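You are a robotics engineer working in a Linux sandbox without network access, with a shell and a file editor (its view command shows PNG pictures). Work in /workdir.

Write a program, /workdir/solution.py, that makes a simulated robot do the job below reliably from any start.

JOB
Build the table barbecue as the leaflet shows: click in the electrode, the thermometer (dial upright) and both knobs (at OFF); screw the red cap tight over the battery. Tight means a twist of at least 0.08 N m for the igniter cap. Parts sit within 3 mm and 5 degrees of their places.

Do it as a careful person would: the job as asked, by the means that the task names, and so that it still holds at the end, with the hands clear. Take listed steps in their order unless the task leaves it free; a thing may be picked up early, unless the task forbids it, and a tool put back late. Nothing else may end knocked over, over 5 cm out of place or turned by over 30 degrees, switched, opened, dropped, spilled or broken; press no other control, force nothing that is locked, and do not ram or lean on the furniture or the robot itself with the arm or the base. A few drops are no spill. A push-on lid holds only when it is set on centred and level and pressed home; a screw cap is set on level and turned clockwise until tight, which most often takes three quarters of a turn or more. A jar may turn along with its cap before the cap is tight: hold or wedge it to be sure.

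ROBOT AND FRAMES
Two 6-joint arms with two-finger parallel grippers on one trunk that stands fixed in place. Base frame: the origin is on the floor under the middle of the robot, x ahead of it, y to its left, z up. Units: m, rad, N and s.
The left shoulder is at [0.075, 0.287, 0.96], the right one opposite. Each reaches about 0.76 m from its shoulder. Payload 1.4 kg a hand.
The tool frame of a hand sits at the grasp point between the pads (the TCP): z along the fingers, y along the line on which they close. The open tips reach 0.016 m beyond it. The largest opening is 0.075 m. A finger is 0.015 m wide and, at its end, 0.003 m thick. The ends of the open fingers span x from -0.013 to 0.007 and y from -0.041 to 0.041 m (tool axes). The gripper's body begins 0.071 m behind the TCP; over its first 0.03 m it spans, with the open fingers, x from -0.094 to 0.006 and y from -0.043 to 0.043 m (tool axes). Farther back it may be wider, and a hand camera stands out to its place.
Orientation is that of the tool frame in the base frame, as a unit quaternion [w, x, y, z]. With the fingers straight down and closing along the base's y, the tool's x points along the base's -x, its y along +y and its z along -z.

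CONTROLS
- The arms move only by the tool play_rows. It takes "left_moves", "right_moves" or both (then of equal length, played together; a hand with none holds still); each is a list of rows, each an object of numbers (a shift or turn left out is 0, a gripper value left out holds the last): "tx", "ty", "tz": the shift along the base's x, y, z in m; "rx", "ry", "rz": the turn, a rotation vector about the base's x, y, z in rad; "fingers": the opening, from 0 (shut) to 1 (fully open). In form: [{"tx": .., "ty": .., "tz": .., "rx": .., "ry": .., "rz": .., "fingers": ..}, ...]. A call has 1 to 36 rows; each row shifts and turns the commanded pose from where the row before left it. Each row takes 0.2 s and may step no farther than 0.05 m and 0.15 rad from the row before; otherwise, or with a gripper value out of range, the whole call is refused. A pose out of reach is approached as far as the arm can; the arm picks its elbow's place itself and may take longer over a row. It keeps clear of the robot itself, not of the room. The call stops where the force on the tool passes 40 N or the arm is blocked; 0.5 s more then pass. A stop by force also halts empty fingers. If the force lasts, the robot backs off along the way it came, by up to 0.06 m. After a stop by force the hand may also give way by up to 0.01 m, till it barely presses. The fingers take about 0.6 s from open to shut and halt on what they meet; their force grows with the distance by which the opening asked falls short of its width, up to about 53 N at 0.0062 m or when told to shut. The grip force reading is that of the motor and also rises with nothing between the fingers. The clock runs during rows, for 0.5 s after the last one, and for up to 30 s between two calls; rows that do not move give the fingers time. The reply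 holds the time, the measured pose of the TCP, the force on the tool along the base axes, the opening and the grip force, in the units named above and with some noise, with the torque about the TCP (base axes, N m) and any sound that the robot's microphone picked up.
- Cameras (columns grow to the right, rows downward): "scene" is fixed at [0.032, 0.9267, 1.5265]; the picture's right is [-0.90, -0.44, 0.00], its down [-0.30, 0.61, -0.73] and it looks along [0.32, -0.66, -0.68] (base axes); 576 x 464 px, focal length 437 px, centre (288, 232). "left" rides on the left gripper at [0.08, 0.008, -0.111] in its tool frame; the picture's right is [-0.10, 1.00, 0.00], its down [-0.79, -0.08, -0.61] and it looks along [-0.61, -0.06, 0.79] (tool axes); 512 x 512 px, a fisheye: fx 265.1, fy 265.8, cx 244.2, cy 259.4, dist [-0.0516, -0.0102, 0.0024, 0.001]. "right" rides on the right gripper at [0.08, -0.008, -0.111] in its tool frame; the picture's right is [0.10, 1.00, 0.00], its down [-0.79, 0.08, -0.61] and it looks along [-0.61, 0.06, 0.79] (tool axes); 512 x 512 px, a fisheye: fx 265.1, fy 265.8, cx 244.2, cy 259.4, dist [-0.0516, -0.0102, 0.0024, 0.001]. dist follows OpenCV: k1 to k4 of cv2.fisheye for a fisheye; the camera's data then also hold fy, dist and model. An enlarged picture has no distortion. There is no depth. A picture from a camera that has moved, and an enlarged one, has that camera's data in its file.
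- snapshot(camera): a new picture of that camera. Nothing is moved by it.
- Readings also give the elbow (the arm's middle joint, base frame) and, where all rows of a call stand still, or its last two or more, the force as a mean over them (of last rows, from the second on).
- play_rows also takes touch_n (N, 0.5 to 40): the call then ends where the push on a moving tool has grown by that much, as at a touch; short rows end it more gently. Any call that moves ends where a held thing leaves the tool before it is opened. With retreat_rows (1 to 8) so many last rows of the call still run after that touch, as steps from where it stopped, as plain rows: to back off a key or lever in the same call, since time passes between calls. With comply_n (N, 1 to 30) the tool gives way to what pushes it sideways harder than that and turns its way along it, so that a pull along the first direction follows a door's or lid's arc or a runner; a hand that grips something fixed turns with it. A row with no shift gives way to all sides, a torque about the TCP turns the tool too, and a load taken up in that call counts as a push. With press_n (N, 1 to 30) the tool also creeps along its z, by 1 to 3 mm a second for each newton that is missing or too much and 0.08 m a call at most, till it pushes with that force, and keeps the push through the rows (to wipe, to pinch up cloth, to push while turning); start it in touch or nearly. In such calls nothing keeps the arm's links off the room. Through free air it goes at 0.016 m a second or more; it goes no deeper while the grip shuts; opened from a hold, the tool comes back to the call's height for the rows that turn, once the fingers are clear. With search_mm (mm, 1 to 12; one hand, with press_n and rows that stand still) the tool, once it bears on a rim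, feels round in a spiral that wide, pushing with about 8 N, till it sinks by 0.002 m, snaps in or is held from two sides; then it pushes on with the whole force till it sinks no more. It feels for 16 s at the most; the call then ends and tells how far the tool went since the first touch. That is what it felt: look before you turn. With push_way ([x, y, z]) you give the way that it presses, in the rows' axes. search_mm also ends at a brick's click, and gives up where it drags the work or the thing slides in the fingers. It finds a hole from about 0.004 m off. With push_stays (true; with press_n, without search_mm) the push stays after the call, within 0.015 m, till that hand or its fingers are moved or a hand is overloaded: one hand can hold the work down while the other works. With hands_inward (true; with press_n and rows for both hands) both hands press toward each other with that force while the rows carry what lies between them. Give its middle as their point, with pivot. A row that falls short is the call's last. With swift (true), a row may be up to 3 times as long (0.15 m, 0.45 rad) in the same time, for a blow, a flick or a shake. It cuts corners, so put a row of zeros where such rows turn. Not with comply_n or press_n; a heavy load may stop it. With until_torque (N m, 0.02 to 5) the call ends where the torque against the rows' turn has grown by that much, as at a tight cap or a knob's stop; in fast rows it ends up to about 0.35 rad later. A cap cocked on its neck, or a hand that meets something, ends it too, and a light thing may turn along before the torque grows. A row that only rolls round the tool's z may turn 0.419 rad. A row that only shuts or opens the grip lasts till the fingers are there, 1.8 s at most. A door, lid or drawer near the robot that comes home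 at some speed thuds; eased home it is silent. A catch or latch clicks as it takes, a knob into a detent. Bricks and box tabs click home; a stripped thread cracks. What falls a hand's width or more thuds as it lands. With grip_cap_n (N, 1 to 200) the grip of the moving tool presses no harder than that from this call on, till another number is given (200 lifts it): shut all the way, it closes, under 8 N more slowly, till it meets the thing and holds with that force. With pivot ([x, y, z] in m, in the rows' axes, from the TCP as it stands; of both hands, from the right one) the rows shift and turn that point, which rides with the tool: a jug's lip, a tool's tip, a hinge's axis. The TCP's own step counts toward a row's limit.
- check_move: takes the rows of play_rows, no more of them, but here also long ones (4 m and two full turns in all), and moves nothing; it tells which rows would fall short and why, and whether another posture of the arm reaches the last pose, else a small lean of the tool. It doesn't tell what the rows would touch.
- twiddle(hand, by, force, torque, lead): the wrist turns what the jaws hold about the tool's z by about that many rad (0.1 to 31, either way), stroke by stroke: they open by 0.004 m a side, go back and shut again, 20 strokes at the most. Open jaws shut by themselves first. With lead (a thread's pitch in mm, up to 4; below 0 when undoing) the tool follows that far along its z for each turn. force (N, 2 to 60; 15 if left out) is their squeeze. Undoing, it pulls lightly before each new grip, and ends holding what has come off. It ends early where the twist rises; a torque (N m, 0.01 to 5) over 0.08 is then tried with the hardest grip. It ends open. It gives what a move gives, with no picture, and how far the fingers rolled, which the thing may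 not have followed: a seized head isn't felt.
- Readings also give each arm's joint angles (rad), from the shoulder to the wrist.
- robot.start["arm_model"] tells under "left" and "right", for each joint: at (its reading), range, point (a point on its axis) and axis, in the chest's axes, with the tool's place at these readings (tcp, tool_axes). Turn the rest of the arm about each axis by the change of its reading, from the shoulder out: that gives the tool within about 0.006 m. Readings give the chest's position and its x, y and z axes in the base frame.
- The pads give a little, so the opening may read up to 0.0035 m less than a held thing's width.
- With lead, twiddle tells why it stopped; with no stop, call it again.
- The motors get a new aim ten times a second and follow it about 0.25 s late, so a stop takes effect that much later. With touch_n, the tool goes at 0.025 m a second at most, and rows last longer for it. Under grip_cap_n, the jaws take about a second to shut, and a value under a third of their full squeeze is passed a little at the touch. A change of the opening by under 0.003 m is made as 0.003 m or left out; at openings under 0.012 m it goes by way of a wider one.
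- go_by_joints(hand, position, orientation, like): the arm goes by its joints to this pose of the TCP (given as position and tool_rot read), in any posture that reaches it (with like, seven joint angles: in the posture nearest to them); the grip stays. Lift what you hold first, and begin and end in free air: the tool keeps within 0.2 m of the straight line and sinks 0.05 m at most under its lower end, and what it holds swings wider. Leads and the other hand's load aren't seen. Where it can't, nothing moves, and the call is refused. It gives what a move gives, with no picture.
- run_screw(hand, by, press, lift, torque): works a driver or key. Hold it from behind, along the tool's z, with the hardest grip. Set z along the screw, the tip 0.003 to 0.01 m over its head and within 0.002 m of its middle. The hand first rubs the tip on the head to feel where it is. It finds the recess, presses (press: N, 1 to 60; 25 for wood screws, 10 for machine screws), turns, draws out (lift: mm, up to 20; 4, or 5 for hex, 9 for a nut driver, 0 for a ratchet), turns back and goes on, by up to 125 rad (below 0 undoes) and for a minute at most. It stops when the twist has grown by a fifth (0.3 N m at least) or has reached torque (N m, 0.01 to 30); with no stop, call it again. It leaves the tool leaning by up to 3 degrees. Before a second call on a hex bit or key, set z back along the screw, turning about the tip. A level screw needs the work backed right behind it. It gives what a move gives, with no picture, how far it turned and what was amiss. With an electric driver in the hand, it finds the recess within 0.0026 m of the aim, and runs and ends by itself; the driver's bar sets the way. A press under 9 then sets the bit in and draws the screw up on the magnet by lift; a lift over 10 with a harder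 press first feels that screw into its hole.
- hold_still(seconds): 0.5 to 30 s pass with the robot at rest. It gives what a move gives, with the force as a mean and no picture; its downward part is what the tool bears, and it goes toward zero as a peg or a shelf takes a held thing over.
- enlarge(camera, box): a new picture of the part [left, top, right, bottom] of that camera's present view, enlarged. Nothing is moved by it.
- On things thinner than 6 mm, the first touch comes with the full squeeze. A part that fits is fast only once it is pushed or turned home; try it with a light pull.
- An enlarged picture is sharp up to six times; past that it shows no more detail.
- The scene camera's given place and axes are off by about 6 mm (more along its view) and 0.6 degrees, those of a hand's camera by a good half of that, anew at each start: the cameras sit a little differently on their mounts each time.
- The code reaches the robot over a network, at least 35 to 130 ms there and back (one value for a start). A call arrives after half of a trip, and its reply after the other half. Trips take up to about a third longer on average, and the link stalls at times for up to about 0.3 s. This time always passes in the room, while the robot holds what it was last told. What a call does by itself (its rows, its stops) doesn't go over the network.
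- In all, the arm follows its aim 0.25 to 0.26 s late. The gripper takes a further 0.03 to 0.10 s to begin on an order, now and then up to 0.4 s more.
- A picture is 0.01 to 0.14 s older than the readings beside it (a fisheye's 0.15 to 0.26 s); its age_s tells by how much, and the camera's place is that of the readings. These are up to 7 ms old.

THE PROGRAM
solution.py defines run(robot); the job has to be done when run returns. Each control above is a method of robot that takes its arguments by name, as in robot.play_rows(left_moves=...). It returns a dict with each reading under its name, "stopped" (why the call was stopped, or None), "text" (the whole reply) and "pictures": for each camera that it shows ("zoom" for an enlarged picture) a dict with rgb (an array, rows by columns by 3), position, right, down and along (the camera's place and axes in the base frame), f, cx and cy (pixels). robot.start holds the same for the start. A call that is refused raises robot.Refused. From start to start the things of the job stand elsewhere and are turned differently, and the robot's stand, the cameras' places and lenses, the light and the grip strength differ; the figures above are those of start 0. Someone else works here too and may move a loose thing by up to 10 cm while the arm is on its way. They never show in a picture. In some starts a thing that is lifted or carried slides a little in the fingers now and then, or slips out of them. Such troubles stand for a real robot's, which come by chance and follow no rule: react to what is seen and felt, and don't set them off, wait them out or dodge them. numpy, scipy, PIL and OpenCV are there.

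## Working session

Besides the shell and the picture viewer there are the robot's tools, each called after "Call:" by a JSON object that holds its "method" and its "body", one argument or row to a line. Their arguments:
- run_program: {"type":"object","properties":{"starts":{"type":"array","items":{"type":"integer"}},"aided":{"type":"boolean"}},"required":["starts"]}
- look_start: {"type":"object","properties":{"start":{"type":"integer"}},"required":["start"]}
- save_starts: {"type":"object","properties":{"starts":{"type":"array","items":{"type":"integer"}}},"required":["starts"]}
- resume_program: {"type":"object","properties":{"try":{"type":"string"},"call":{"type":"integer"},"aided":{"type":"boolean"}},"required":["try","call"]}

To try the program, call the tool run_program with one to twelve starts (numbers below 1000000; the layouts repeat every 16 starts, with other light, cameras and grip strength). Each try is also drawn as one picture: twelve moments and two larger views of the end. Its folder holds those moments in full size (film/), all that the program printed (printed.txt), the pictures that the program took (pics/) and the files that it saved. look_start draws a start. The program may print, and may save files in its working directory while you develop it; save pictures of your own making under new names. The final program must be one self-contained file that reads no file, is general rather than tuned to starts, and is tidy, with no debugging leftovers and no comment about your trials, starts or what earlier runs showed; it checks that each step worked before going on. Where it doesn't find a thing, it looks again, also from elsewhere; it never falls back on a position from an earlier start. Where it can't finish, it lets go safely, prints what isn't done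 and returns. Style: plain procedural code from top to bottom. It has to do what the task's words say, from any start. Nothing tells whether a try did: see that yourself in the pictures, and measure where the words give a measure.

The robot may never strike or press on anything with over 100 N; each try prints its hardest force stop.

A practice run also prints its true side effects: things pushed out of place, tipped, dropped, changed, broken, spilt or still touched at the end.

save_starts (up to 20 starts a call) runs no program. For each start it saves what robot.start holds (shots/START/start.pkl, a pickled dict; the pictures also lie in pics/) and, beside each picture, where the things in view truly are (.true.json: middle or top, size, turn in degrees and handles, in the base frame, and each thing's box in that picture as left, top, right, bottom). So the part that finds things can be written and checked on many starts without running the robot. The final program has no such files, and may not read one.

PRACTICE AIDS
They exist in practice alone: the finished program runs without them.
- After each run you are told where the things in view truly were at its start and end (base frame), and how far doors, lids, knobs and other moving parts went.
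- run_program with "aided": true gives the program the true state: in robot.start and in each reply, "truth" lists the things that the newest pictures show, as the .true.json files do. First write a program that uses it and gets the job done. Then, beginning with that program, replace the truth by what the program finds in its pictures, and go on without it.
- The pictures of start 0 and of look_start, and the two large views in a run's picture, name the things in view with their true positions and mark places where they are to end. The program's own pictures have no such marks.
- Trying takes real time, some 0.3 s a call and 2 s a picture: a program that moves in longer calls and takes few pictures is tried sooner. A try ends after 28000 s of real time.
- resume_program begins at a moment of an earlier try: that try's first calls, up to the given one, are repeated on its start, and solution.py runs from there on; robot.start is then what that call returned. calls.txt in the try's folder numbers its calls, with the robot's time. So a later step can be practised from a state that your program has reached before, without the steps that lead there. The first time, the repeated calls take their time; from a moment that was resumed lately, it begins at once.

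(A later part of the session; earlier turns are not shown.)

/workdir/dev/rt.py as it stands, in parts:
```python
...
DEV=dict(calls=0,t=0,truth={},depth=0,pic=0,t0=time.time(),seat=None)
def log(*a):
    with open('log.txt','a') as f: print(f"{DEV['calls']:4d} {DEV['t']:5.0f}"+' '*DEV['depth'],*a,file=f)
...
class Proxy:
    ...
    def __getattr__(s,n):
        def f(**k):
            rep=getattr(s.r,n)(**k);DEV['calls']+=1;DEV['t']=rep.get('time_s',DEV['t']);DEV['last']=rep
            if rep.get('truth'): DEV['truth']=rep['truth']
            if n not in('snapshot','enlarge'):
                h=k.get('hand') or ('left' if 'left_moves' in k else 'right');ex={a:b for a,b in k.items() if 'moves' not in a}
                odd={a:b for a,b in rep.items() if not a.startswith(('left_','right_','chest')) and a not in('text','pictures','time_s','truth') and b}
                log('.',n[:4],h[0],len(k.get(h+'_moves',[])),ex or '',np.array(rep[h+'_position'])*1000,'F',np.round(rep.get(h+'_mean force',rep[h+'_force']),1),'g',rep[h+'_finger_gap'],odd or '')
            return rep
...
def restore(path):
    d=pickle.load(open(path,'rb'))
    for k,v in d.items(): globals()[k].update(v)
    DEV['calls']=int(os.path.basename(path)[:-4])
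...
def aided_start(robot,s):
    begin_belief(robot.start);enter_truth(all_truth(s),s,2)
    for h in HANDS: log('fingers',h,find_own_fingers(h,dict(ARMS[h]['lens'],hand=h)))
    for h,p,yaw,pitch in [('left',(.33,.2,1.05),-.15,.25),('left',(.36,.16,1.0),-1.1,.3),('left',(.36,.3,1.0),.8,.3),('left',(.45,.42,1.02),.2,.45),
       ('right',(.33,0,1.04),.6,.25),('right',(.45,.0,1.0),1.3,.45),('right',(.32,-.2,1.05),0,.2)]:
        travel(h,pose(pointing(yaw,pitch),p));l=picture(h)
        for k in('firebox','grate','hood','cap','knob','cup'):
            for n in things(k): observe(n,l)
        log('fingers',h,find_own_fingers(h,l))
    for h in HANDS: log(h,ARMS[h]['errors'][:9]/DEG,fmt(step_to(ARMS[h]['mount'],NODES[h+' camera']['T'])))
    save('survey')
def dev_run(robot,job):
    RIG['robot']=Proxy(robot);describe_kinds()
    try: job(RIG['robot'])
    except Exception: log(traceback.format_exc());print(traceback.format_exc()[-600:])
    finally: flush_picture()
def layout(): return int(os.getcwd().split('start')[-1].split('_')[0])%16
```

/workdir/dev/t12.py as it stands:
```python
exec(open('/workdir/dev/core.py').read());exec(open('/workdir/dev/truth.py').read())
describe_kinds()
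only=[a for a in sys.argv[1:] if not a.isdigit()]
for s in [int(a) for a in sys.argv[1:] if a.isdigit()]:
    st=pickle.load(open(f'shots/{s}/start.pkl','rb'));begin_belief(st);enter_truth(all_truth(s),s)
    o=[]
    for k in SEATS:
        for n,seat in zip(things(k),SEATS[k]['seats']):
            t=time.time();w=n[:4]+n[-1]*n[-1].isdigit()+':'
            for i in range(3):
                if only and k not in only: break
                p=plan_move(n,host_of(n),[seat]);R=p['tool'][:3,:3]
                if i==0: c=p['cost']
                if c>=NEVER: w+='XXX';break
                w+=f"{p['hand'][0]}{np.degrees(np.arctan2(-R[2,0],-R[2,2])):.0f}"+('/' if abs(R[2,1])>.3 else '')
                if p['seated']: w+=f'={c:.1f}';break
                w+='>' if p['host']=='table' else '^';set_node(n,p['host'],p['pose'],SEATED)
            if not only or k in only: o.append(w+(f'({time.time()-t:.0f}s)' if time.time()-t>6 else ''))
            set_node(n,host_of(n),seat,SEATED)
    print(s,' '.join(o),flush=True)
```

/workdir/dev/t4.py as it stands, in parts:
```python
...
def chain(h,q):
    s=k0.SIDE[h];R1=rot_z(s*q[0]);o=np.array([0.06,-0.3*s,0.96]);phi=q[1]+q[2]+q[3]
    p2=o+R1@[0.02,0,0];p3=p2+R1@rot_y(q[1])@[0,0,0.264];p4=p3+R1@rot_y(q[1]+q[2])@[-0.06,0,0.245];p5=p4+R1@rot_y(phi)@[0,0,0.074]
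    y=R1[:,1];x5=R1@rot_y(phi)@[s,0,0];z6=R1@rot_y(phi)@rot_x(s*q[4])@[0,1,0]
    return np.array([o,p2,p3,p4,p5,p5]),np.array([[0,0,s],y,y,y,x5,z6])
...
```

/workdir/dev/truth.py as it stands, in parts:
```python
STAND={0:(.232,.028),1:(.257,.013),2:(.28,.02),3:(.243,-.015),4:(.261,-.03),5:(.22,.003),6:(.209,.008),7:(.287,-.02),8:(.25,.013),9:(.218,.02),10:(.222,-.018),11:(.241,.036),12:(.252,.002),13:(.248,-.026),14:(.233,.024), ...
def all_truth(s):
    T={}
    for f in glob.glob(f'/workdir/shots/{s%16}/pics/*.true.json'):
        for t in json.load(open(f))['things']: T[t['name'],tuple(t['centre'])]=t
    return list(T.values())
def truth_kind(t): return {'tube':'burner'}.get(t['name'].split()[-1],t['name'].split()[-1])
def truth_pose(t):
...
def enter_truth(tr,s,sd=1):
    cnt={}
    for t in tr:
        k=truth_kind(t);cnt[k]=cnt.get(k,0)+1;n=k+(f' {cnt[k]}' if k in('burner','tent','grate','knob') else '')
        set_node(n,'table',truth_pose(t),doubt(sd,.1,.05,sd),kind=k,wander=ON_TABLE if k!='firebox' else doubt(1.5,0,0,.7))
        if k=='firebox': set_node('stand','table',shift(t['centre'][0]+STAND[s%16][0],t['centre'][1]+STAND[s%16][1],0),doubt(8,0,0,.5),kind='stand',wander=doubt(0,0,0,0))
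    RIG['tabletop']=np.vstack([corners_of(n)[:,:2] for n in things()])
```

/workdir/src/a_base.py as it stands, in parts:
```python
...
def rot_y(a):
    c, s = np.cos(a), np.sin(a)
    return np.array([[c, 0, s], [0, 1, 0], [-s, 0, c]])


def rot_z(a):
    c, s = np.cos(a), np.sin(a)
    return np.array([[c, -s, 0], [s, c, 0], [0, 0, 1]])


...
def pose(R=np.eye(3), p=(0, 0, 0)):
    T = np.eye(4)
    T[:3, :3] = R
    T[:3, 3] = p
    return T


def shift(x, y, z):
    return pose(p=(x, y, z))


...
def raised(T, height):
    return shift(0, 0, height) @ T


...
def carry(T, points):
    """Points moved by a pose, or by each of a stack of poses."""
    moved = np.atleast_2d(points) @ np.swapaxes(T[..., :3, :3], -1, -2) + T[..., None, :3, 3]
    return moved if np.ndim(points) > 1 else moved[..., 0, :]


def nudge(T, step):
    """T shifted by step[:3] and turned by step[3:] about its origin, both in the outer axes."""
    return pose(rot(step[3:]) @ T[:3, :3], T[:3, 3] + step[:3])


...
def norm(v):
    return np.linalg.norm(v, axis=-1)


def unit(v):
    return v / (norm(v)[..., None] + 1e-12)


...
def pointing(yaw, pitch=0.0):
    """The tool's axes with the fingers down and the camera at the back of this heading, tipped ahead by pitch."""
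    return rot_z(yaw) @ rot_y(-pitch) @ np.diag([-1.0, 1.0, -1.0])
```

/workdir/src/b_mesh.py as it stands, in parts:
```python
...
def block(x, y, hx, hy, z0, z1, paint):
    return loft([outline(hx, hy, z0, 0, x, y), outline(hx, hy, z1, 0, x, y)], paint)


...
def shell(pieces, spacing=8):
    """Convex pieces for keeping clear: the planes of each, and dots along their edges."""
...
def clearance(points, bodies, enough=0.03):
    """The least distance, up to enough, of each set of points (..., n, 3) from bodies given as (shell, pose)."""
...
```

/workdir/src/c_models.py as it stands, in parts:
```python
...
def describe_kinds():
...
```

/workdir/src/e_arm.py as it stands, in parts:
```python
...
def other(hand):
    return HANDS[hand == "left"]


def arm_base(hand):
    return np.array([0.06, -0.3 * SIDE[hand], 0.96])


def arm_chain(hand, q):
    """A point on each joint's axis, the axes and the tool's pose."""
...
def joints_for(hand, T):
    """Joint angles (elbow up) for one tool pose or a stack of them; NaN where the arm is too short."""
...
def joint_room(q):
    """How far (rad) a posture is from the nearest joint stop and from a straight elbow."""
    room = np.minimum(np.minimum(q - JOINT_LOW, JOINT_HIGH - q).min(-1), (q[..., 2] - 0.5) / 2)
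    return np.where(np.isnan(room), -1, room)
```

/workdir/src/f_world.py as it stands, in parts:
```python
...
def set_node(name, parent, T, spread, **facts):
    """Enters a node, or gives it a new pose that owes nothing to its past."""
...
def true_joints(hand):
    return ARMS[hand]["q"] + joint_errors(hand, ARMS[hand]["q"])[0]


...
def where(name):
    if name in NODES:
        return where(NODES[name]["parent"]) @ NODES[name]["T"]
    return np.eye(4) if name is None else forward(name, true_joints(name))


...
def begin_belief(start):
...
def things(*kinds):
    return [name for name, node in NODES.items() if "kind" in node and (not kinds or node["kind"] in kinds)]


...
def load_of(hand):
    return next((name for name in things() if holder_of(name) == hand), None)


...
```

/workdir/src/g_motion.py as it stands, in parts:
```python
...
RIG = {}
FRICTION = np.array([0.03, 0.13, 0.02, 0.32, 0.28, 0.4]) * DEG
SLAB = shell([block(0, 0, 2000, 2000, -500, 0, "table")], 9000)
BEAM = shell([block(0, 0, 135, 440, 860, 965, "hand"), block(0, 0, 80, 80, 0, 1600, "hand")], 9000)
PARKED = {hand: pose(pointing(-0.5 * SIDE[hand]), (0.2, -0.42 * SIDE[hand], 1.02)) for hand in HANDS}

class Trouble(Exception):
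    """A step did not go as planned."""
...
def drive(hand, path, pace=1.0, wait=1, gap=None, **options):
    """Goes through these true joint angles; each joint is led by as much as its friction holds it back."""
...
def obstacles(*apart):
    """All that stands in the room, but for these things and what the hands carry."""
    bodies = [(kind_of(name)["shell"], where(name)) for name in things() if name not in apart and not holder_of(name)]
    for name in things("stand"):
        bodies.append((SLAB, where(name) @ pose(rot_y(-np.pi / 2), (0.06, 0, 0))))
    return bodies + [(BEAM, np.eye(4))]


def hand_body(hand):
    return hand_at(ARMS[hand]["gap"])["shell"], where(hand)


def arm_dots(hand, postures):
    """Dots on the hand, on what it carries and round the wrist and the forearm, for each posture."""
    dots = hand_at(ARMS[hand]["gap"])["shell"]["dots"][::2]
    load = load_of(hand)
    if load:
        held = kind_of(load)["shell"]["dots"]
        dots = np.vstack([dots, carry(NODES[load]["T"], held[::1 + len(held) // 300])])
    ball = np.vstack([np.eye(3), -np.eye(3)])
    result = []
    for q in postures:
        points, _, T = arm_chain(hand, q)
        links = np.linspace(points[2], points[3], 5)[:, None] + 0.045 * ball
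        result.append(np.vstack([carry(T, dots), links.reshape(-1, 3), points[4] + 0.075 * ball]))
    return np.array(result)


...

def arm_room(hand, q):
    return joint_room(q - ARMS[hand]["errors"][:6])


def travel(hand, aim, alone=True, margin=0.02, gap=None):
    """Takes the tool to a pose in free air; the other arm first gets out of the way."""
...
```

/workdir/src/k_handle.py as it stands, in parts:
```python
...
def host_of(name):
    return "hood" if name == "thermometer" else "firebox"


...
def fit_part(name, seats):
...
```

View /workdir/v/a.png

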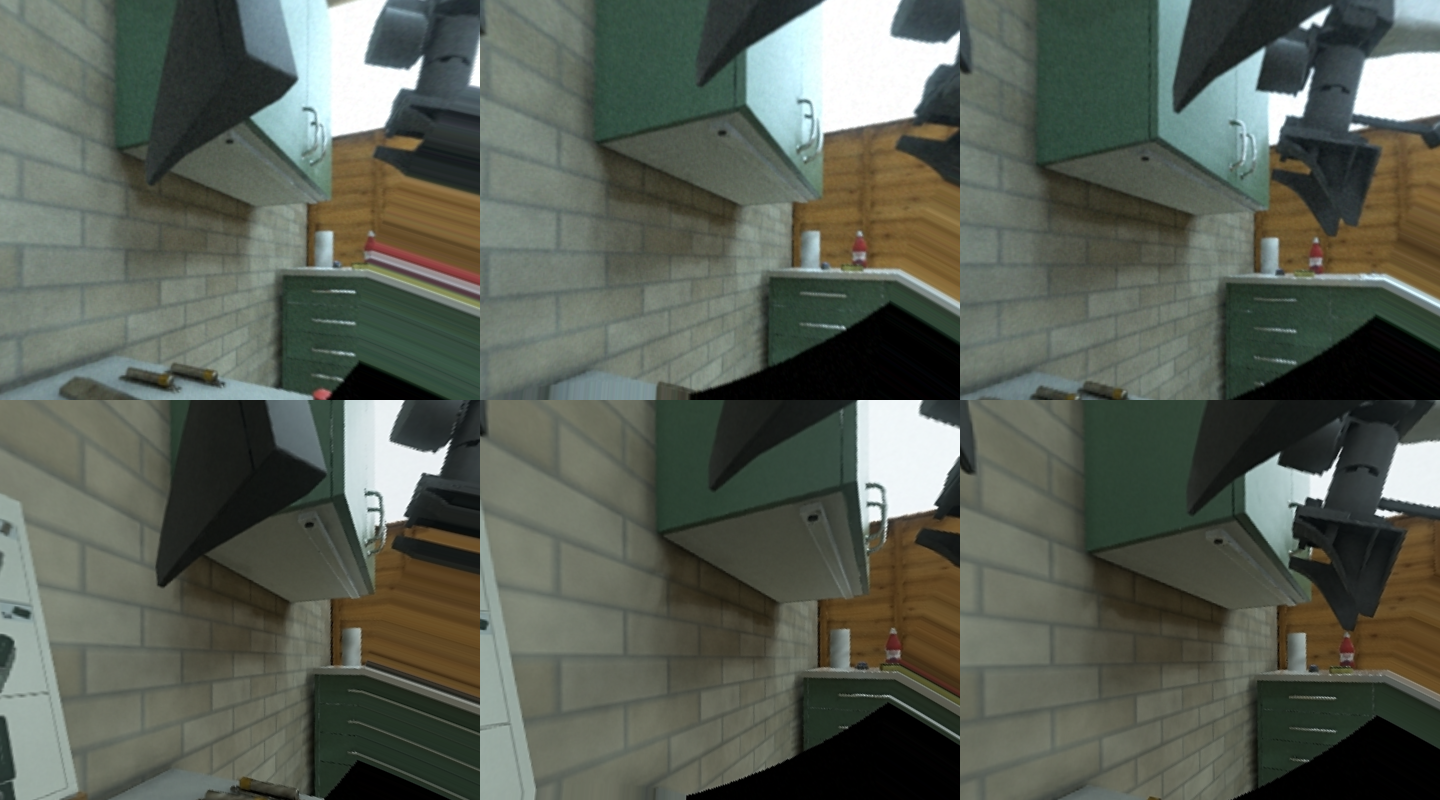

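```bash
cd /workdir && python - <<'E'
exec(open('/workdir/dev/core.py').read())
R=rot_z(-1.1)@np.array([[0,0,1],[-1,0,0],[0,-1,0]]).astype(float)
for s,pts in ((1,[{1:(267,107),2:(198,140)},{0:(117,148),1:(117,143),2:(77,165)}]),(6,[{0:(344,95),1:(377,82),2:(283,112)},{1:(177,133),2:(128,152)}])):
    L,S,F=pickle.load(open(f'runs/016_start{s}/L.pkl','rb'))
    for p in pts:
        A=np.zeros((3,3));b=np.zeros(3)
        for k,(u,v) in p.items():
            d=unit(R@np.array([u-240,v-260,300.]));M=np.eye(3)-np.outer(d,d);A+=M;b+=M@L[k][1][:3,3]
        X=np.linalg.solve(A,b);print(s,X,X-S[:3,3])
exec(open('/workdir/dev/truth.py').read())
for s in range(16):
    t=[t for t in all_truth(s) if 'firebox' in t['name']][0];print(s,np.add(t['centre'][:2],STAND[s]),end='; ')
E
```

```text
1 [ 0.5051 -0.2405  1.1881] [-0.2554 -0.4997  0.4484]
1 [ 0.8046 -0.2273  1.1855] [ 0.0441 -0.4865  0.4458]
6 [ 0.3614 -0.2326  1.1906] [-0.2532 -0.4894  0.452 ]
6 [ 0.6827 -0.2482  1.1942] [ 0.0681 -0.505   0.4555]
0 [0.712 0.234]; 1 [0.775 0.265]; 2 [0.786 0.27 ]; 3 [0.772 0.187]; 4 [0.771 0.191]; 5 [0.713 0.097]; 6 [0.616 0.262]; 7 [0.732 0.186]; 8 [0.783 0.214]; 9 [0.647 0.231]; 10 [0.701 0.196]; 11 [0.692 0.236]; 12 [0.668 0.263]; 13 [0.738 0.141]; 14 [0.712 0.281]; 15 [0.718 0.191]; 
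```

```bash
cd /workdir; python - <<'E'
p='/workdir/src/g_motion.py';s=open(p).read()
s=s.replace('''        bodies.append((SLAB, where(name) @ pose(rot_y(-np.pi / 2), (0.06, 0, 0))))
''','''        x, y, z = where(name)[:3, 3]
        bodies += [(SLAB, pose(rot_y(-np.pi / 2), (x + 0.06, y, z))), (CUPBOARD, shift(x, max(y - 0.47, -0.22), z))]
''')
s=s.replace('''PARKED = ''','''CUPBOARD = shell([block(-100, -500, 165, 500, 440, 1200, "green")], 9000)
PARKED = ''')
s=s.replace("(0.2, -0.42 * SIDE[hand], 1.02)","(0.19, -0.42 * SIDE[hand], 1.02)")
open(p,'w').write(s)
p='/workdir/dev/rt.py';s=open(p).read()
s=s.replace("('right',(.32,-.2,1.05),0,.2)]","('right',(.32,-.2,.9),0,.2)]").replace("('right',(.33,0,1.04),.6,.25),('right',(.45,.0,1.0),1.3,.45)","('right',(.3,0,1.0),.6,.25),('right',(.42,.05,.98),1.3,.45)")
s=s.replace("if not a.startswith(('left_','right_','chest')) and a not in('text','pictures','time_s','truth') and b}","if not a.startswith(('left_','right_','chest','stops so','stopped in','hardest')) and 'joints allow' not in a and a not in('text','pictures','time_s','truth') and b}")
s=s.replace("print(traceback.format_exc()[-600:])","print(traceback.format_exc()[-150:])")
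open(p,'w').write(s)
p='/workdir/dev/truth.py';s=open(p).read()
s=s.replace("{'tube':'burner'}","{'tube':'burner','block':'rack'}")
open(p,'w').write(s)
E
cat > solution.py <<'E'
exec(open('/workdir/dev/rt.py').read())
def job(robot):
    aided_start(robot,layout())
    fit_part('electrode',SEATS['electrode']['seats'])
    fit_part('cup',SEATS['cup']['seats'])
def run(robot): dev_run(robot,job)
E
```

```text
(no output)
```

Call:
{"method": "run_program", "body": {
  "starts": [6],
  "aided": true
}}

```text
start 6: the program ran to its end; ended at 0 s after 0 calls; force stops 0; side effects: none; picture: runs/017_start6/film.png
truly, at the start (base frame, m): barbecue firebox middle [0.407, 0.254, 0.799], turned -93.0 degrees; foil grease cup middle [0.275, 0.046, 0.751], turned -91.0 degrees; burner tube middle [0.502, -0.158, 0.751], turned -83.0 degrees; burner tube middle [0.477, -0.216, 0.751], turned 89.0 degrees; flame tent middle [0.424, 0.066, 0.751], turned -93.0 degrees; flame tent middle [0.49, -0.011, 0.751], turned -89.0 degrees; flame tent middle [0.419, -0.092, 0.751], turned -84.0 degrees; half grate middle [0.257, 0.632, 0.747], turned -90.0 degrees; half grate middle [0.253, 0.483, 0.747], turned -90.0 degrees; igniter battery middle [0.244, -0.126, 0.765], turned 52.0 degrees; barbecue hood middle [0.445, 0.563, 0.793], turned -90.0 degrees; spark electrode middle [0.298, -0.041, 0.755], turned -88.0 degrees; burner knob middle [0.229, -0.045, 0.752], turned -112.0 degrees; burner knob middle [0.192, -0.163, 0.752], turned -11.0 degrees; igniter cap middle [0.186, -0.22, 0.752], turned 52.0 degrees; hood thermometer middle [0.304, -0.203, 0.752], turned -159.0 degrees
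truly, at the end (base frame, m): barbecue firebox middle [0.407, 0.254, 0.799], turned -93.0 degrees; foil grease cup middle [0.275, 0.046, 0.751], turned -91.0 degrees; burner tube middle [0.502, -0.158, 0.751], turned -83.0 degrees; burner tube middle [0.477, -0.216, 0.751], turned 89.0 degrees; flame tent middle [0.424, 0.066, 0.751], turned -93.0 degrees; flame tent middle [0.49, -0.011, 0.751], turned -89.0 degrees; flame tent middle [0.419, -0.092, 0.751], turned -84.0 degrees; half grate middle [0.257, 0.632, 0.747], turned -90.0 degrees; half grate middle [0.253, 0.483, 0.747], turned -90.0 degrees; igniter battery middle [0.244, -0.126, 0.765], turned 52.0 degrees; barbecue hood middle [0.445, 0.563, 0.793], turned -90.0 degrees; spark electrode middle [0.298, -0.041, 0.755], turned -88.0 degrees; burner knob middle [0.229, -0.045, 0.752], turned -112.0 degrees; burner knob middle [0.192, -0.163, 0.752], turned -11.0 degrees; igniter cap middle [0.186, -0.22, 0.752], turned 52.0 degrees; hood thermometer middle [0.304, -0.203, 0.752], turned -159.0 degrees
     ~~~~~^^^^^^^^^^^^^^^^^^^^
  File "/workdir/src/g_motion.py", line 162, in route
    raise Trouble("no free way")
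<run_path>.Trouble: no free way
```

```bash
cd /workdir && cut -c1-190 runs/017_start6/log.txt | grep -v " \. play.* 0.075 $" | head -150
```

```text
   0     0 fingers left 0.705644045268902
   0     0 fingers right 0.6700152450299198
   0     0 TRAVEL left [0.33 0.2  1.05] z[ 0.24 -0.04 -0.97]
   0     0  TRAVEL right [ 0.19 -0.42  1.02] z[ 0.  0. -1.]
   0     0   TROUBLE travel no free way
   0     0  TROUBLE travel no free way
   0     0 Traceback (most recent call last):
  File "<string>", line 98, in dev_run
  File "solution.py", line 3, in job
    aided_start(robot,layout())
    ~~~~~~~~~~~^^^^^^^^^^^^^^^^
  File "<string>", line 90, in aided_start
  File "<string>", line 26, in w
  File "/workdir/src/g_motion.py", line 172, in travel
    travel(other(hand), PARKED[other(hand)], False)
    ~~~~~~^^^^^^^^^^^^^^^^^^^^^^^^^^^^^^^^^^^^^^^^^
  File "<string>", line 26, in w
  File "/workdir/src/g_motion.py", line 176, in travel
    if drive(hand, route(hand, goal, margin), 0.6 if load_of(hand) else 1.0, 2, gap):
                   ~~~~~^^^^^^^^^^^^^^^^^^^^
  File "/workdir/src/g_motion.py", line 162, in route
    raise Trouble("no free way")
<run_path>.Trouble: no free way
```

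```bash
cd /workdir && python - <<'E'
p='/workdir/src/g_motion.py';s=open(p).read()
a=s.index("    ball = np.vstack([np.eye(3)");b=s.index("def arm_room(")
s=s[:a]+'''    ball = unit(np.array(list(itertools.product((-1, 0, 1), repeat=3)), float))[1::2]
    result = []
    for q in postures:
        points, axes, T = arm_chain(hand, q)
        links = np.vstack([np.linspace(points[2], points[3], 5), points[4] - np.outer((0.03, 0.07), axes[4]) * SIDE[hand]])
        result.append(np.vstack([carry(T, dots), (links[:, None] + 0.043 * ball).reshape(-1, 3)]))
    return np.array(result)


def route(hand, goal, margin=0.02):
    """Joint angles along a free way to this posture: direct, or else from two random trees that grow together."""
    start = true_joints(hand)
    bodies = obstacles() + [(SLAB, where("table")), hand_body(other(hand))]
    reach = np.array([0.5, 0.5, 0.4, 0.25, 0.2, 0.15])
    ends = [(q, clearance(arm_dots(hand, [q]), bodies)[0]) for q in (start, goal)]

    def between(a, b):
        return np.linspace(a, b, 2 + int(norm((b - a) * reach) / 0.01))

    def free(postures):
        needed = np.min([min(room * 0.75, room - MM) + 0.15 * norm((postures - q) * reach) for q, room in ends], 0)
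        return (clearance(arm_dots(hand, postures), bodies, margin + MM) >= np.minimum(needed, margin)).all()

    def open_way(a, b):
        postures = between(a, b)[1:]
        return all(free(postures[k::4]) for k in (2, 0, 1, 3) if k < len(postures))

    pick = np.random.default_rng(0)
    trees = [[[start]], [[goal]]]
    way = [start, goal] if open_way(start, goal) else None
    for turn in range(1500):
        if way:
            break
        own, far = trees[turn % 2], trees[1 - turn % 2]
        size = pick.choice((0.015, 0.04, 0.1))
        branch = own[pick.integers(len(own))]
        q = branch[-1] + pick.standard_normal(6) * size / reach / 2 + (0, -size, 0, 0, 0, 0)
        if arm_room(hand, q) > 0.04 and open_way(branch[-1], q):
            own.append(branch + [q])
            facing = min(far, key=lambda chain: norm((chain[-1] - q) * reach) * (1 + pick.random()))
            if open_way(q, facing[-1]):
                way = (own[-1] + facing[::-1])[::-1 if turn % 2 else 1]
    if not way:
        raise Trouble("no free way")
    legs, k = [], 0
    while k < len(way) - 1:
        last = next(j for j in range(len(way) - 1, k, -1) if j == k + 1 or open_way(way[k], way[j]))
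        legs.append(between(way[k], way[last]))
        k = last
    return legs


'''+s[b:]
s=s.replace('''    if drive(hand, route(hand, goal, margin), 0.6 if load_of(hand) else 1.0, 2, gap):
        raise Trouble("the arm met something on its way")
''','''    for leg in route(hand, goal, margin):
        if drive(hand, leg, 0.6 if load_of(hand) else 0.9, 1, gap):
            raise Trouble("the arm met something on its way")
''')
open(p,'w').write(s)
E
cat > dev/fake.py <<'E'
# kinematic stand-in for the robot: checks plans and routes offline
import os;os.environ['OPENBLAS_NUM_THREADS']='1'
os.makedirs('/tmp/fake',exist_ok=True)
exec(open('/workdir/dev/rt.py').read())
class Fake:
    Refused=Exception
    def __init__(s,st): s.start=st;s.t=0;s.T={h:pose(Rotation.from_quat(st[h+'_tool_rot'],scalar_first=True).as_matrix(),st[h+'_position']) for h in HANDS};s.g={h:.075 for h in HANDS};s.low=(1,'')
    def play_rows(s,left_moves=(),right_moves=(),**o):
        stop=None
        for h,rows in zip(HANDS,(left_moves,right_moves)):
            for r in rows:
                st=np.array([r.get(k,0) for k in('tx','ty','tz','rx','ry','rz')]);assert norm(st[:3])<=.05 and norm(st[3:])<=.15
                s.T[h]=nudge(s.T[h],st);s.t+=.2
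                if 'fingers' in r: s.g[h]=r['fingers']*.075 or DEV['width']
                if joint_room(joints_for(h,s.T[h]))<0: print('LIMIT',h,joints_for(h,s.T[h]))
        rep=dict(stopped=stop,time_s=s.t)
        for h in HANDS:
            rep.update({h+'_position':s.T[h][:3,3],h+'_tool_rot':Rotation.from_matrix(s.T[h][:3,:3]).as_quat(scalar_first=True),h+'_joint angles':np.insert(joints_for(h,s.T[h]),2,0),h+'_finger_gap':s.g[h],h+'_force':[0,0,0],h+'_wrist_torque':[0,0,0],h+'_gripper_force':0})
        return rep
FRICTION[:]=0
def picture(h,around=None): return dict(hand=h)
def observe(*a,**k): return True
def save(t): pass
def tell(*a): pass
_take=take
def take(n,p): DEV['width']=p['width'];DEV['w']+=p['hand'][0];_take(n,p)
def fake_start(s):
    os.chdir('/tmp/fake');open('log.txt','w');st=pickle.load(open(f'/workdir/shots/{s}/start.pkl','rb'));RIG['robot']=Proxy(Fake(st));begin_belief(st);enter_truth(all_truth(s),s)
if __name__=='__main__':
    describe_kinds();only=[a for a in sys.argv[1:] if not a.isdigit()]
    for s in [int(a) for a in sys.argv[1:] if a.isdigit()]:
        fake_start(s);o=[]
        for k in SEATS:
            for n,seat in zip(things(k),SEATS[k]['seats']):
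                t=time.time();DEV['w']=''
                try:
                    if not only or k in only: fit_part(n,[seat]);o.append(f"{n[:3]}:{DEV['w']}"+(f'({time.time()-t:.0f}s)' if time.time()-t>15 else ''))
                except Trouble as e: o.append(f"{n}:{DEV['w']} **{e}**")
                set_node(n,host_of(n),seat,SEATED)
        print(s,' '.join(o),f"robot {DEV['t']:.0f}s",flush=True)
E
time python dev/fake.py 6 2>&1 | tail -20
```

```text
6 ele:l cup:l burner 1:r **no free way** burner 2:r **no free way** ten:l ten:l ten:l gra:l gra:l kno:l kno:r battery:l **no free way** cap:l **no free way** hood:l **no free way** the:rl robot 325s
real	1m29.343s
user	1m28.328s
sys	0m0.712s
```

```bash
cd /workdir && grep -B4 -m10 "TROUBLE travel" /tmp/fake/log.txt | cut -c1-150 | grep -v "\. play" | head -40
```

```text
  35    72 TAKE burner 1 right cost 2.9
  35    72  TRAVEL right [ 0.5  -0.16  0.79] z[ 0.09  0.01 -1.  ]
  35    72   TRAVEL left [0.19 0.42 1.02] z[ 0.  0. -1.]
  36    75   TROUBLE travel no free way
  36    75  TROUBLE take no free way
  36    75 TAKE burner 2 right cost 3.1
  36    75  TRAVEL right [ 0.48 -0.22  0.79] z[ 0.  0. -1.]
  36    75   TROUBLE travel no free way
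--
 156   266 TAKE battery left cost 1.7
 156   266  TRAVEL left [ 0.25 -0.13  0.82] z[-0.51 -0.39 -0.77]
 156   266   TRAVEL right [ 0.19 -0.42  1.02] z[ 0.  0. -1.]
 156   266    TROUBLE travel no free way
 156   266   TROUBLE travel no free way
 156   266  TROUBLE take no free way
 156   266 TAKE cap left cost 0.8
 156   266  TRAVEL left [ 0.19 -0.22  0.79] z[-0.56 -0.43 -0.71]
 156   266   TRAVEL right [ 0.19 -0.42  1.02] z[ 0.  0. -1.]
 156   266    TROUBLE travel no free way
 156   266   TROUBLE travel no free way
 156   266  TROUBLE take no free way
 156   266 TAKE hood left cost 1.0
 156   266  TRAVEL left [0.46 0.56 0.87] z[ 0.    0.09 -1.  ]
 156   266   TRAVEL right [ 0.19 -0.42  1.02] z[ 0.  0. -1.]
 156   266    TROUBLE travel no free way
 156   266   TROUBLE travel no free way
```

```bash
cd /workdir && python - <<'E'
p='/workdir/src/g_motion.py';s=open(p).read()
a=s.index("    for turn in range(1500):");b=s.index("    if not way:")
s=s[:a]+'''    for turn in range(900):
        if way:
            break
        own, far = trees[turn % 2], trees[1 - turn % 2]
        towards = start + pick.random() * (goal - start) + pick.standard_normal(6) * 0.5 - (0, 0.3, 0, 0, 0, 0)
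        branch = min(own, key=lambda chain: norm((chain[-1] - towards) * reach))
        step = towards - branch[-1]
        q = branch[-1] + step * min(1, pick.choice((0.02, 0.06, 0.15)) / norm(step * reach))
        if arm_room(hand, q) > 0.04 and open_way(branch[-1], q):
            own.append(branch + [q])
            facing = min(far, key=lambda chain: norm((chain[-1] - q) * reach))
            if open_way(q, facing[-1]):
                way = (own[-1] + facing[::-1])[::-1 if turn % 2 else 1]
'''+s[b:]
a=s.index("PARKED = ");b=s.index("\n",a)
s=s[:a]+'''PARKED = {"left": pose(pointing(0.8), (0.22, 0.48, 0.97)), "right": pose(pointing(-0.8), (0.23, -0.49, 0.87))}'''+s[b:]
open(p,'w').write(s)
E
time python dev/fake.py 6 2>&1 | tail -20
```

```text
6 ele:l cup:l bur:rl bur:rl ten:l ten:l ten:l gra:l gra:l kno:l kno:r bat:l cap:l hoo:l the:rl robot 492s
real	0m19.929s
user	0m19.082s
sys	0m0.766s
```

Call:
{"method": "run_program", "body": {
  "starts": [6],
  "aided": true
}}

```text
start 6: the program ran to its end; ended at 55 s after 27 calls; force stops 0; side effects: none; picture: runs/018_start6/film.png
truly, at the start (base frame, m): barbecue firebox middle [0.407, 0.254, 0.799], turned -93.0 degrees; foil grease cup middle [0.275, 0.046, 0.751], turned -91.0 degrees; burner tube middle [0.502, -0.158, 0.751], turned -83.0 degrees; burner tube middle [0.477, -0.216, 0.751], turned 89.0 degrees; flame tent middle [0.424, 0.066, 0.751], turned -93.0 degrees; flame tent middle [0.49, -0.011, 0.751], turned -89.0 degrees; flame tent middle [0.419, -0.092, 0.751], turned -84.0 degrees; half grate middle [0.257, 0.632, 0.747], turned -90.0 degrees; half grate middle [0.253, 0.483, 0.747], turned -90.0 degrees; igniter battery middle [0.244, -0.126, 0.765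], turned 52.0 degrees; barbecue hood middle [0.445, 0.563, 0.793], turned -90.0 degrees; spark electrode middle [0.298, -0.041, 0.755], turned -88.0 degrees; burner knob middle [0.229, -0.045, 0.752], turned -112.0 degrees; burner knob middle [0.192, -0.163, 0.752], turned -11.0 degrees; igniter cap middle [0.186, -0.22, 0.752], turned 52.0 degrees; hood thermometer middle [0.304, -0.203, 0.752], turned -159.0 degrees
truly, at the end (base frame, m): barbecue firebox middle [0.407, 0.254, 0.799], turned -93.0 degrees; foil grease cup middle [0.275, 0.046, 0.751], turned -91.0 degrees; burner tube middle [0.502, -0.158, 0.751], turned -83.0 degrees; burner tube middle [0.477, -0.216, 0.751], turned 89.0 degrees; flame tent middle [0.424, 0.066, 0.751], turned -93.0 degrees; flame tent middle [0.49, -0.011, 0.751], turned -89.0 degrees; flame tent middle [0.419, -0.092, 0.751], turned -84.0 degrees; half grate middle [0.257, 0.632, 0.747], turned -90.0 degrees; half grate middle [0.253, 0.483, 0.747], turned -90.0 degrees; igniter battery middle [0.244, -0.126, 0.765], turned 52.0 degrees; barbecue hood middle [0.445, 0.563, 0.793], turned -90.0 degrees; spark electrode middle [0.298, -0.041, 0.755], turned -88.0 degrees; burner knob middle [0.229, -0.045, 0.752], turned -112.0 degrees; burner knob middle [0.192, -0.163, 0.752], turned -11.0 degrees; igniter cap middle [0.186, -0.22, 0.752], turned 52.0 degrees; hood thermometer middle [0.304, -0.203, 0.752], turned -159.0 degrees
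e 26, in w
  File "/workdir/src/k_handle.py", line 48, in take
    raise Trouble("it is not where it was")
<run_path>.Trouble: it is not where it was
```

```bash
cd /workdir && cut -c1-170 runs/018_start6/log.txt | grep -v " \. play.* 0.075 $" | head -150
```

```text
   0     0 fingers left 0.705644045268902
   0     0 fingers right 0.6700152450299198
   0     0 TRAVEL left [0.33 0.2  1.05] z[ 0.24 -0.04 -0.97]
   0     0  TRAVEL right [ 0.23 -0.49  0.87] z[ 0.  0. -1.]
   6    12 see firebox 6 W True 0.67 1026 3.9 -11.7 2.9 |-2.3 -1.2 2.1
   6    12 see grate 2 6 W True 0.82 338 -2.2 -0.2 -0.2 |0.0 -0.0 0.5
   6    12 see hood 6 W True 0.69 181 0.5 3.0 -2.6 |-0.3 0.3 -0.4
   6    12 see knob 1 6 W True 0.76 86 -0.6 0.5 1.5 |-0.1 0.0 -0.8
   6    12 see knob 2 6 W True 0.77 56 0.3 2.5 -1.3 |0.1 -0.0 0.2
   6    12 see cup 6 W True 0.74 265 -0.7 -1.2 -1.2 |0.1 -0.0 -0.6
   6    12 fingers left 0.70703950176457
   6    12 TRAVEL left [0.36 0.16 1.  ] z[ 0.13 -0.26 -0.96]
   8    15 see firebox 8 W True 0.58 777 -1.8 -2.5 0.3 |-0.1 0.0 -0.1
   8    15 see knob 1 8 W True 0.73 86 -0.4 0.8 0.4 |-0.0 0.0 -1.1
   8    15 see knob 2 8 W True 0.71 54 -0.7 0.3 0.5 |-0.1 0.0 -0.0
   8    15 see cup 8 W True 0.77 281 1.3 -0.4 -1.1 |-0.1 -0.1 -0.0
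   8    15 fingers left 0.6736943118446683
   8    15 TRAVEL left [0.36 0.3  1.  ] z[ 0.21  0.21 -0.96]
  10    20 see firebox 10 W True 0.67 1018 2.6 3.9 0.8 |0.3 -0.3 0.5
  10    20 see grate 1 10 W True 0.77 868 -3.6 -0.4 -0.6 |-0.1 0.0 0.4
  10    20 see grate 2 10 W True 0.80 841 -1.9 -7.0 -0.1 |-0.0 0.0 -0.4
  10    20 see hood 10 W True 0.68 141 -1.1 -0.4 -1.6 |-0.2 0.2 0.3
  10    20 fingers left 0.6650281806149777
  10    20 TRAVEL left [0.45 0.42 1.02] z[ 0.43  0.09 -0.9 ]
  12    22 see firebox 12 W True 0.65 642 0.5 3.0 -0.6 |0.4 -0.1 0.1
  12    22 see hood 12 W True 0.64 240 -0.1 -1.5 -2.7 |-0.2 0.3 0.1
  12    22 fingers left 0.7317491743003405
  12    22 TRAVEL right [0.3 0.  1. ] z[ 0.2   0.14 -0.97]
  12    22  TRAVEL left [0.22 0.48 0.97] z[ 0.  0. -1.]
  16    32 see firebox 16 W True 0.51 692 -8.8 -27.7 -25.3 |-3.8 1.6 2.4
  16    32 see grate 1 16 W True 0.54 545 -1.3 -1.2 0.2 |-0.1 0.1 -0.1
  16    32 see grate 2 16 W True 0.51 622 1.3 7.2 0.1 |-0.0 0.0 0.2
  16    32 see hood 16 W False 0.45 117 0.0 0.0 0.0 |-0.0 0.0 0.0
  16    32 see knob 1 16 W True 0.63 122 -0.1 0.1 2.5 |-0.2 0.3 -1.0
  16    32 see cup 16 W True 0.67 326 -1.1 -2.1 0.3 |-0.0 0.0 -0.1
  16    32 fingers right 0.6252860267505276
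  16    32 TRAVEL right [0.42 0.05 0.98] z[ 0.12  0.42 -0.9 ]
  18    35 see firebox 18 W False 0.44 772 -0.0 -0.0 0.0 |-0.0 0.0 0.0
  18    35 see grate 1 18 W True 0.57 214 -7.3 3.0 12.3 |0.7 -0.2 0.6
  18    35 see grate 2 18 W True 0.58 294 -1.6 3.0 0.1 |-0.0 0.0 -5.3
  18    35 see hood 18 W False 0.39 93 0.0 0.0 0.0 |-0.0 0.0 -0.0
  18    35 see cup 18 W True 0.65 325 -1.8 7.5 -0.8 |-0.0 0.3 0.8
  18    35 fingers right 0.6368778299517694
  18    35 TRAVEL right [ 0.32 -0.2   0.9 ] z[ 0.2   0.   -0.98]
  21    40 see firebox 21 W True 0.54 355 2.3 -1.5 -5.4 |-0.5 0.1 0.0
  21    40 see cap 21 W True 0.93 61 3.4 6.6 -1.2 |0.1 0.0 0.1
  21    40 see knob 1 21 W True 0.66 138 1.6 3.5 0.4 |-0.0 0.1 3.9
  21    40 see knob 2 21 W True 0.63 161 1.6 4.1 0.5 |0.0 0.2 -0.6
  21    40 see cup 21 W True 0.66 294 0.3 -5.0 -0.6 |0.0 -0.1 0.9
  21    40 fingers right 0.6841049829241459
  21    40 left [ 1.17  1.13  0.27  0.15  1.92 -1.18 -0.14 -0.01  0.02] -5.7 0.0 5.8 |-0.0 0.7 -0.1
  21    40 right [ 1.78 -3.42  4.88 -6.51  0.45  3.91  0.23  0.01 -0.01] 4.0 -2.4 -0.3 |-0.3 0.7 0.2
  21    40 SAVE survey real 20
  21    40 TAKE electrode left cost 0.0
  21    40  TRAVEL left [ 0.3  -0.04  0.79] z[ 0.  0. -1.]
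  21    40   TRAVEL right [ 0.23 -0.49  0.87] z[ 0.  0. -1.]
  25    52   . play l 22  [ 422.4  -88.3 1036.3] F [-1.6  2.  -0.2] g 0.0245 
  26    55   . play l 10  [298.2 -41.6 794.7] F [0.4 0.1 0.8] g 0.0245 
  27    55  see electrode 27 W False 0.43 80 -0.0 0.0 -0.0 |0.0 -0.0 0.0
  27    55  TROUBLE take it is not where it was
  27    55 Traceback (most recent call last):
  File "<string>", line 98, in dev_run
  File "solution.py", line 4, in job
    fit_part('electrode',SEATS['electrode']['seats'])
    ~~~~~~~~^^^^^^^^^^^^^^^^^^^^^^^^^^^^^^^^^^^^^^^^^
  File "/workdir/src/k_handle.py", line 201, in fit_part
    take(name, plan)
    ~~~~^^^^^^^^^^^^
  File "<string>", line 26, in w
  File "/workdir/src/k_handle.py", line 48, in take
    raise Trouble("it is not where it was")
<run_path>.Trouble: it is not where it was
```

```bash
cd /workdir
cat >> src/h_sight.py <<'E'
def view_of(hand, point, turn=0.0, distances=(0.3, 0.26, 0.22, 0.34)):
    """A free pose of the tool from which its camera sees this point, as nearly from above as may be."""
    bodies = obstacles() + [(SLAB, raised(where("table"), 0.11))]
    heading = np.arctan2(*(point - arm_base(hand))[1::-1]) + turn
    for pitch, distance in itertools.product(np.arange(0, 1, 0.1), distances):
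        R = pointing(heading, pitch)
        T = pose(R, point - R @ (ARMS[hand]["mount"][:3, 3] + distance * np.array([-0.17, 0, 0.985])))
        q = joints_for(hand, T)
        if arm_room(hand, q) > 0.12 and clearance(arm_dots(hand, [q]), bodies, 0.04)[0] > 0.03:
            return T
    raise Trouble("no view of it")


E
cat > solution.py <<'E'
exec(open('/workdir/dev/rt.py').read())
SURVEY=[('left',-.24,0,0),('left',-.37,-.13,-.4),('left',-.36,.28,0),('left',-.17,.3,0),('left',-.22,-.02,-.9),
        ('right',-.25,-.05,.3),('right',-.36,-.2,0),('right',-.17,-.26,0),('right',-.37,-.41,0),('right',-.13,-.42,0)]
def job(robot):
    begin_belief(robot.start);enter_truth(all_truth(layout()),layout(),2);L=[];tr=list(robot.start.get('truth',[]))
    for h,x,y,turn in SURVEY:
        travel(h,view_of(h,carry(where('stand'),np.array([x,y,.03])),turn));L.append(picture(h));tr+=list(DEV['truth']);L[-1]['other']=ARMS[other(h)]['q']
    pickle.dump(dict(start=robot.start,pics=L,truth=tr),open('survey.pkl','wb'))
def run(robot): dev_run(robot,job)
E
cat > dev/t17.py <<'E'
__name__='x';exec(open('/workdir/dev/fake.py').read());describe_kinds()
exec([l for l in open('/workdir/solution.py').read().split('def job')[0].split('\n',1)][1])
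for s in range(16):
    fake_start(s);o=[];t=time.time()
    for h,x,y,turn in SURVEY:
        try: T=view_of(h,carry(where('stand'),np.array([x,y,.03])),turn);travel(h,T);o.append(f"{T[2,3]:.2f}/{np.degrees(np.arccos(-T[2,2])):.0f}")
        except Trouble as e: o.append(str(e))
    print(s,*o,round(DEV['t']),round(time.time()-t))
E
python dev/t17.py
```

```text
0 0.92/6 0.95/0 0.91/0 0.95/23 0.92/6 0.94/34 0.96/11 0.95/23 0.95/0 0.90/40 28 1
1 0.95/17 0.91/0 0.92/6 0.95/29 0.95/17 0.96/40 0.96/17 0.94/34 0.92/0 0.90/40 29 1
2 0.95/17 0.92/0 0.96/11 0.98/29 0.95/23 0.96/40 0.95/23 0.94/34 0.96/6 0.90/40 29 1
3 0.95/17 0.96/6 0.91/0 0.95/29 0.95/23 0.94/34 0.96/11 0.95/29 0.92/6 0.90/40 29 1
4 0.95/17 0.96/6 0.96/6 0.95/29 0.95/23 0.94/34 0.96/11 0.95/29 0.92/6 0.90/40 29 1
5 0.96/11 0.92/6 0.95/0 0.95/17 0.95/17 0.95/23 0.92/0 0.90/40 0.92/6 0.90/40 30 2
6 0.95/0 0.95/0 0.95/0 0.96/11 0.95/0 0.95/29 0.96/6 0.95/17 0.95/0 0.90/40 34 2
7 0.96/11 0.91/0 0.91/0 0.95/23 0.92/11 0.98/29 0.92/6 0.95/23 0.92/6 0.90/40 28 1
8 0.96/17 0.96/6 0.96/6 0.95/29 0.95/23 0.93/40 0.95/17 0.95/29 0.96/6 0.90/40 26 0
9 0.92/0 0.95/0 0.95/0 0.96/17 0.95/0 0.95/29 0.96/6 0.96/17 0.95/0 0.90/40 33 1
10 0.96/6 0.95/0 0.95/0 0.95/17 0.92/6 0.95/29 0.96/6 0.95/23 0.92/6 0.90/40 26 1
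11 0.96/6 0.95/0 0.95/0 0.95/23 0.91/0 0.94/34 0.92/6 0.95/23 0.95/0 0.90/40 31 1
12 0.91/0 0.95/0 0.95/0 0.95/17 0.91/0 0.94/34 0.96/11 0.95/23 0.95/0 0.90/40 32 2
13 0.96/11 0.92/6 0.95/0 0.95/23 0.96/17 0.95/29 0.96/6 0.92/23 0.92/6 0.90/40 32 1
14 0.96/6 0.95/0 0.96/6 0.95/23 0.92/6 0.93/40 0.96/17 0.95/29 0.95/0 0.90/40 28 1
15 0.92/6 0.91/0 0.95/0 0.95/23 0.96/11 0.95/29 0.92/6 0.95/23 0.92/6 0.90/40 28 1
```

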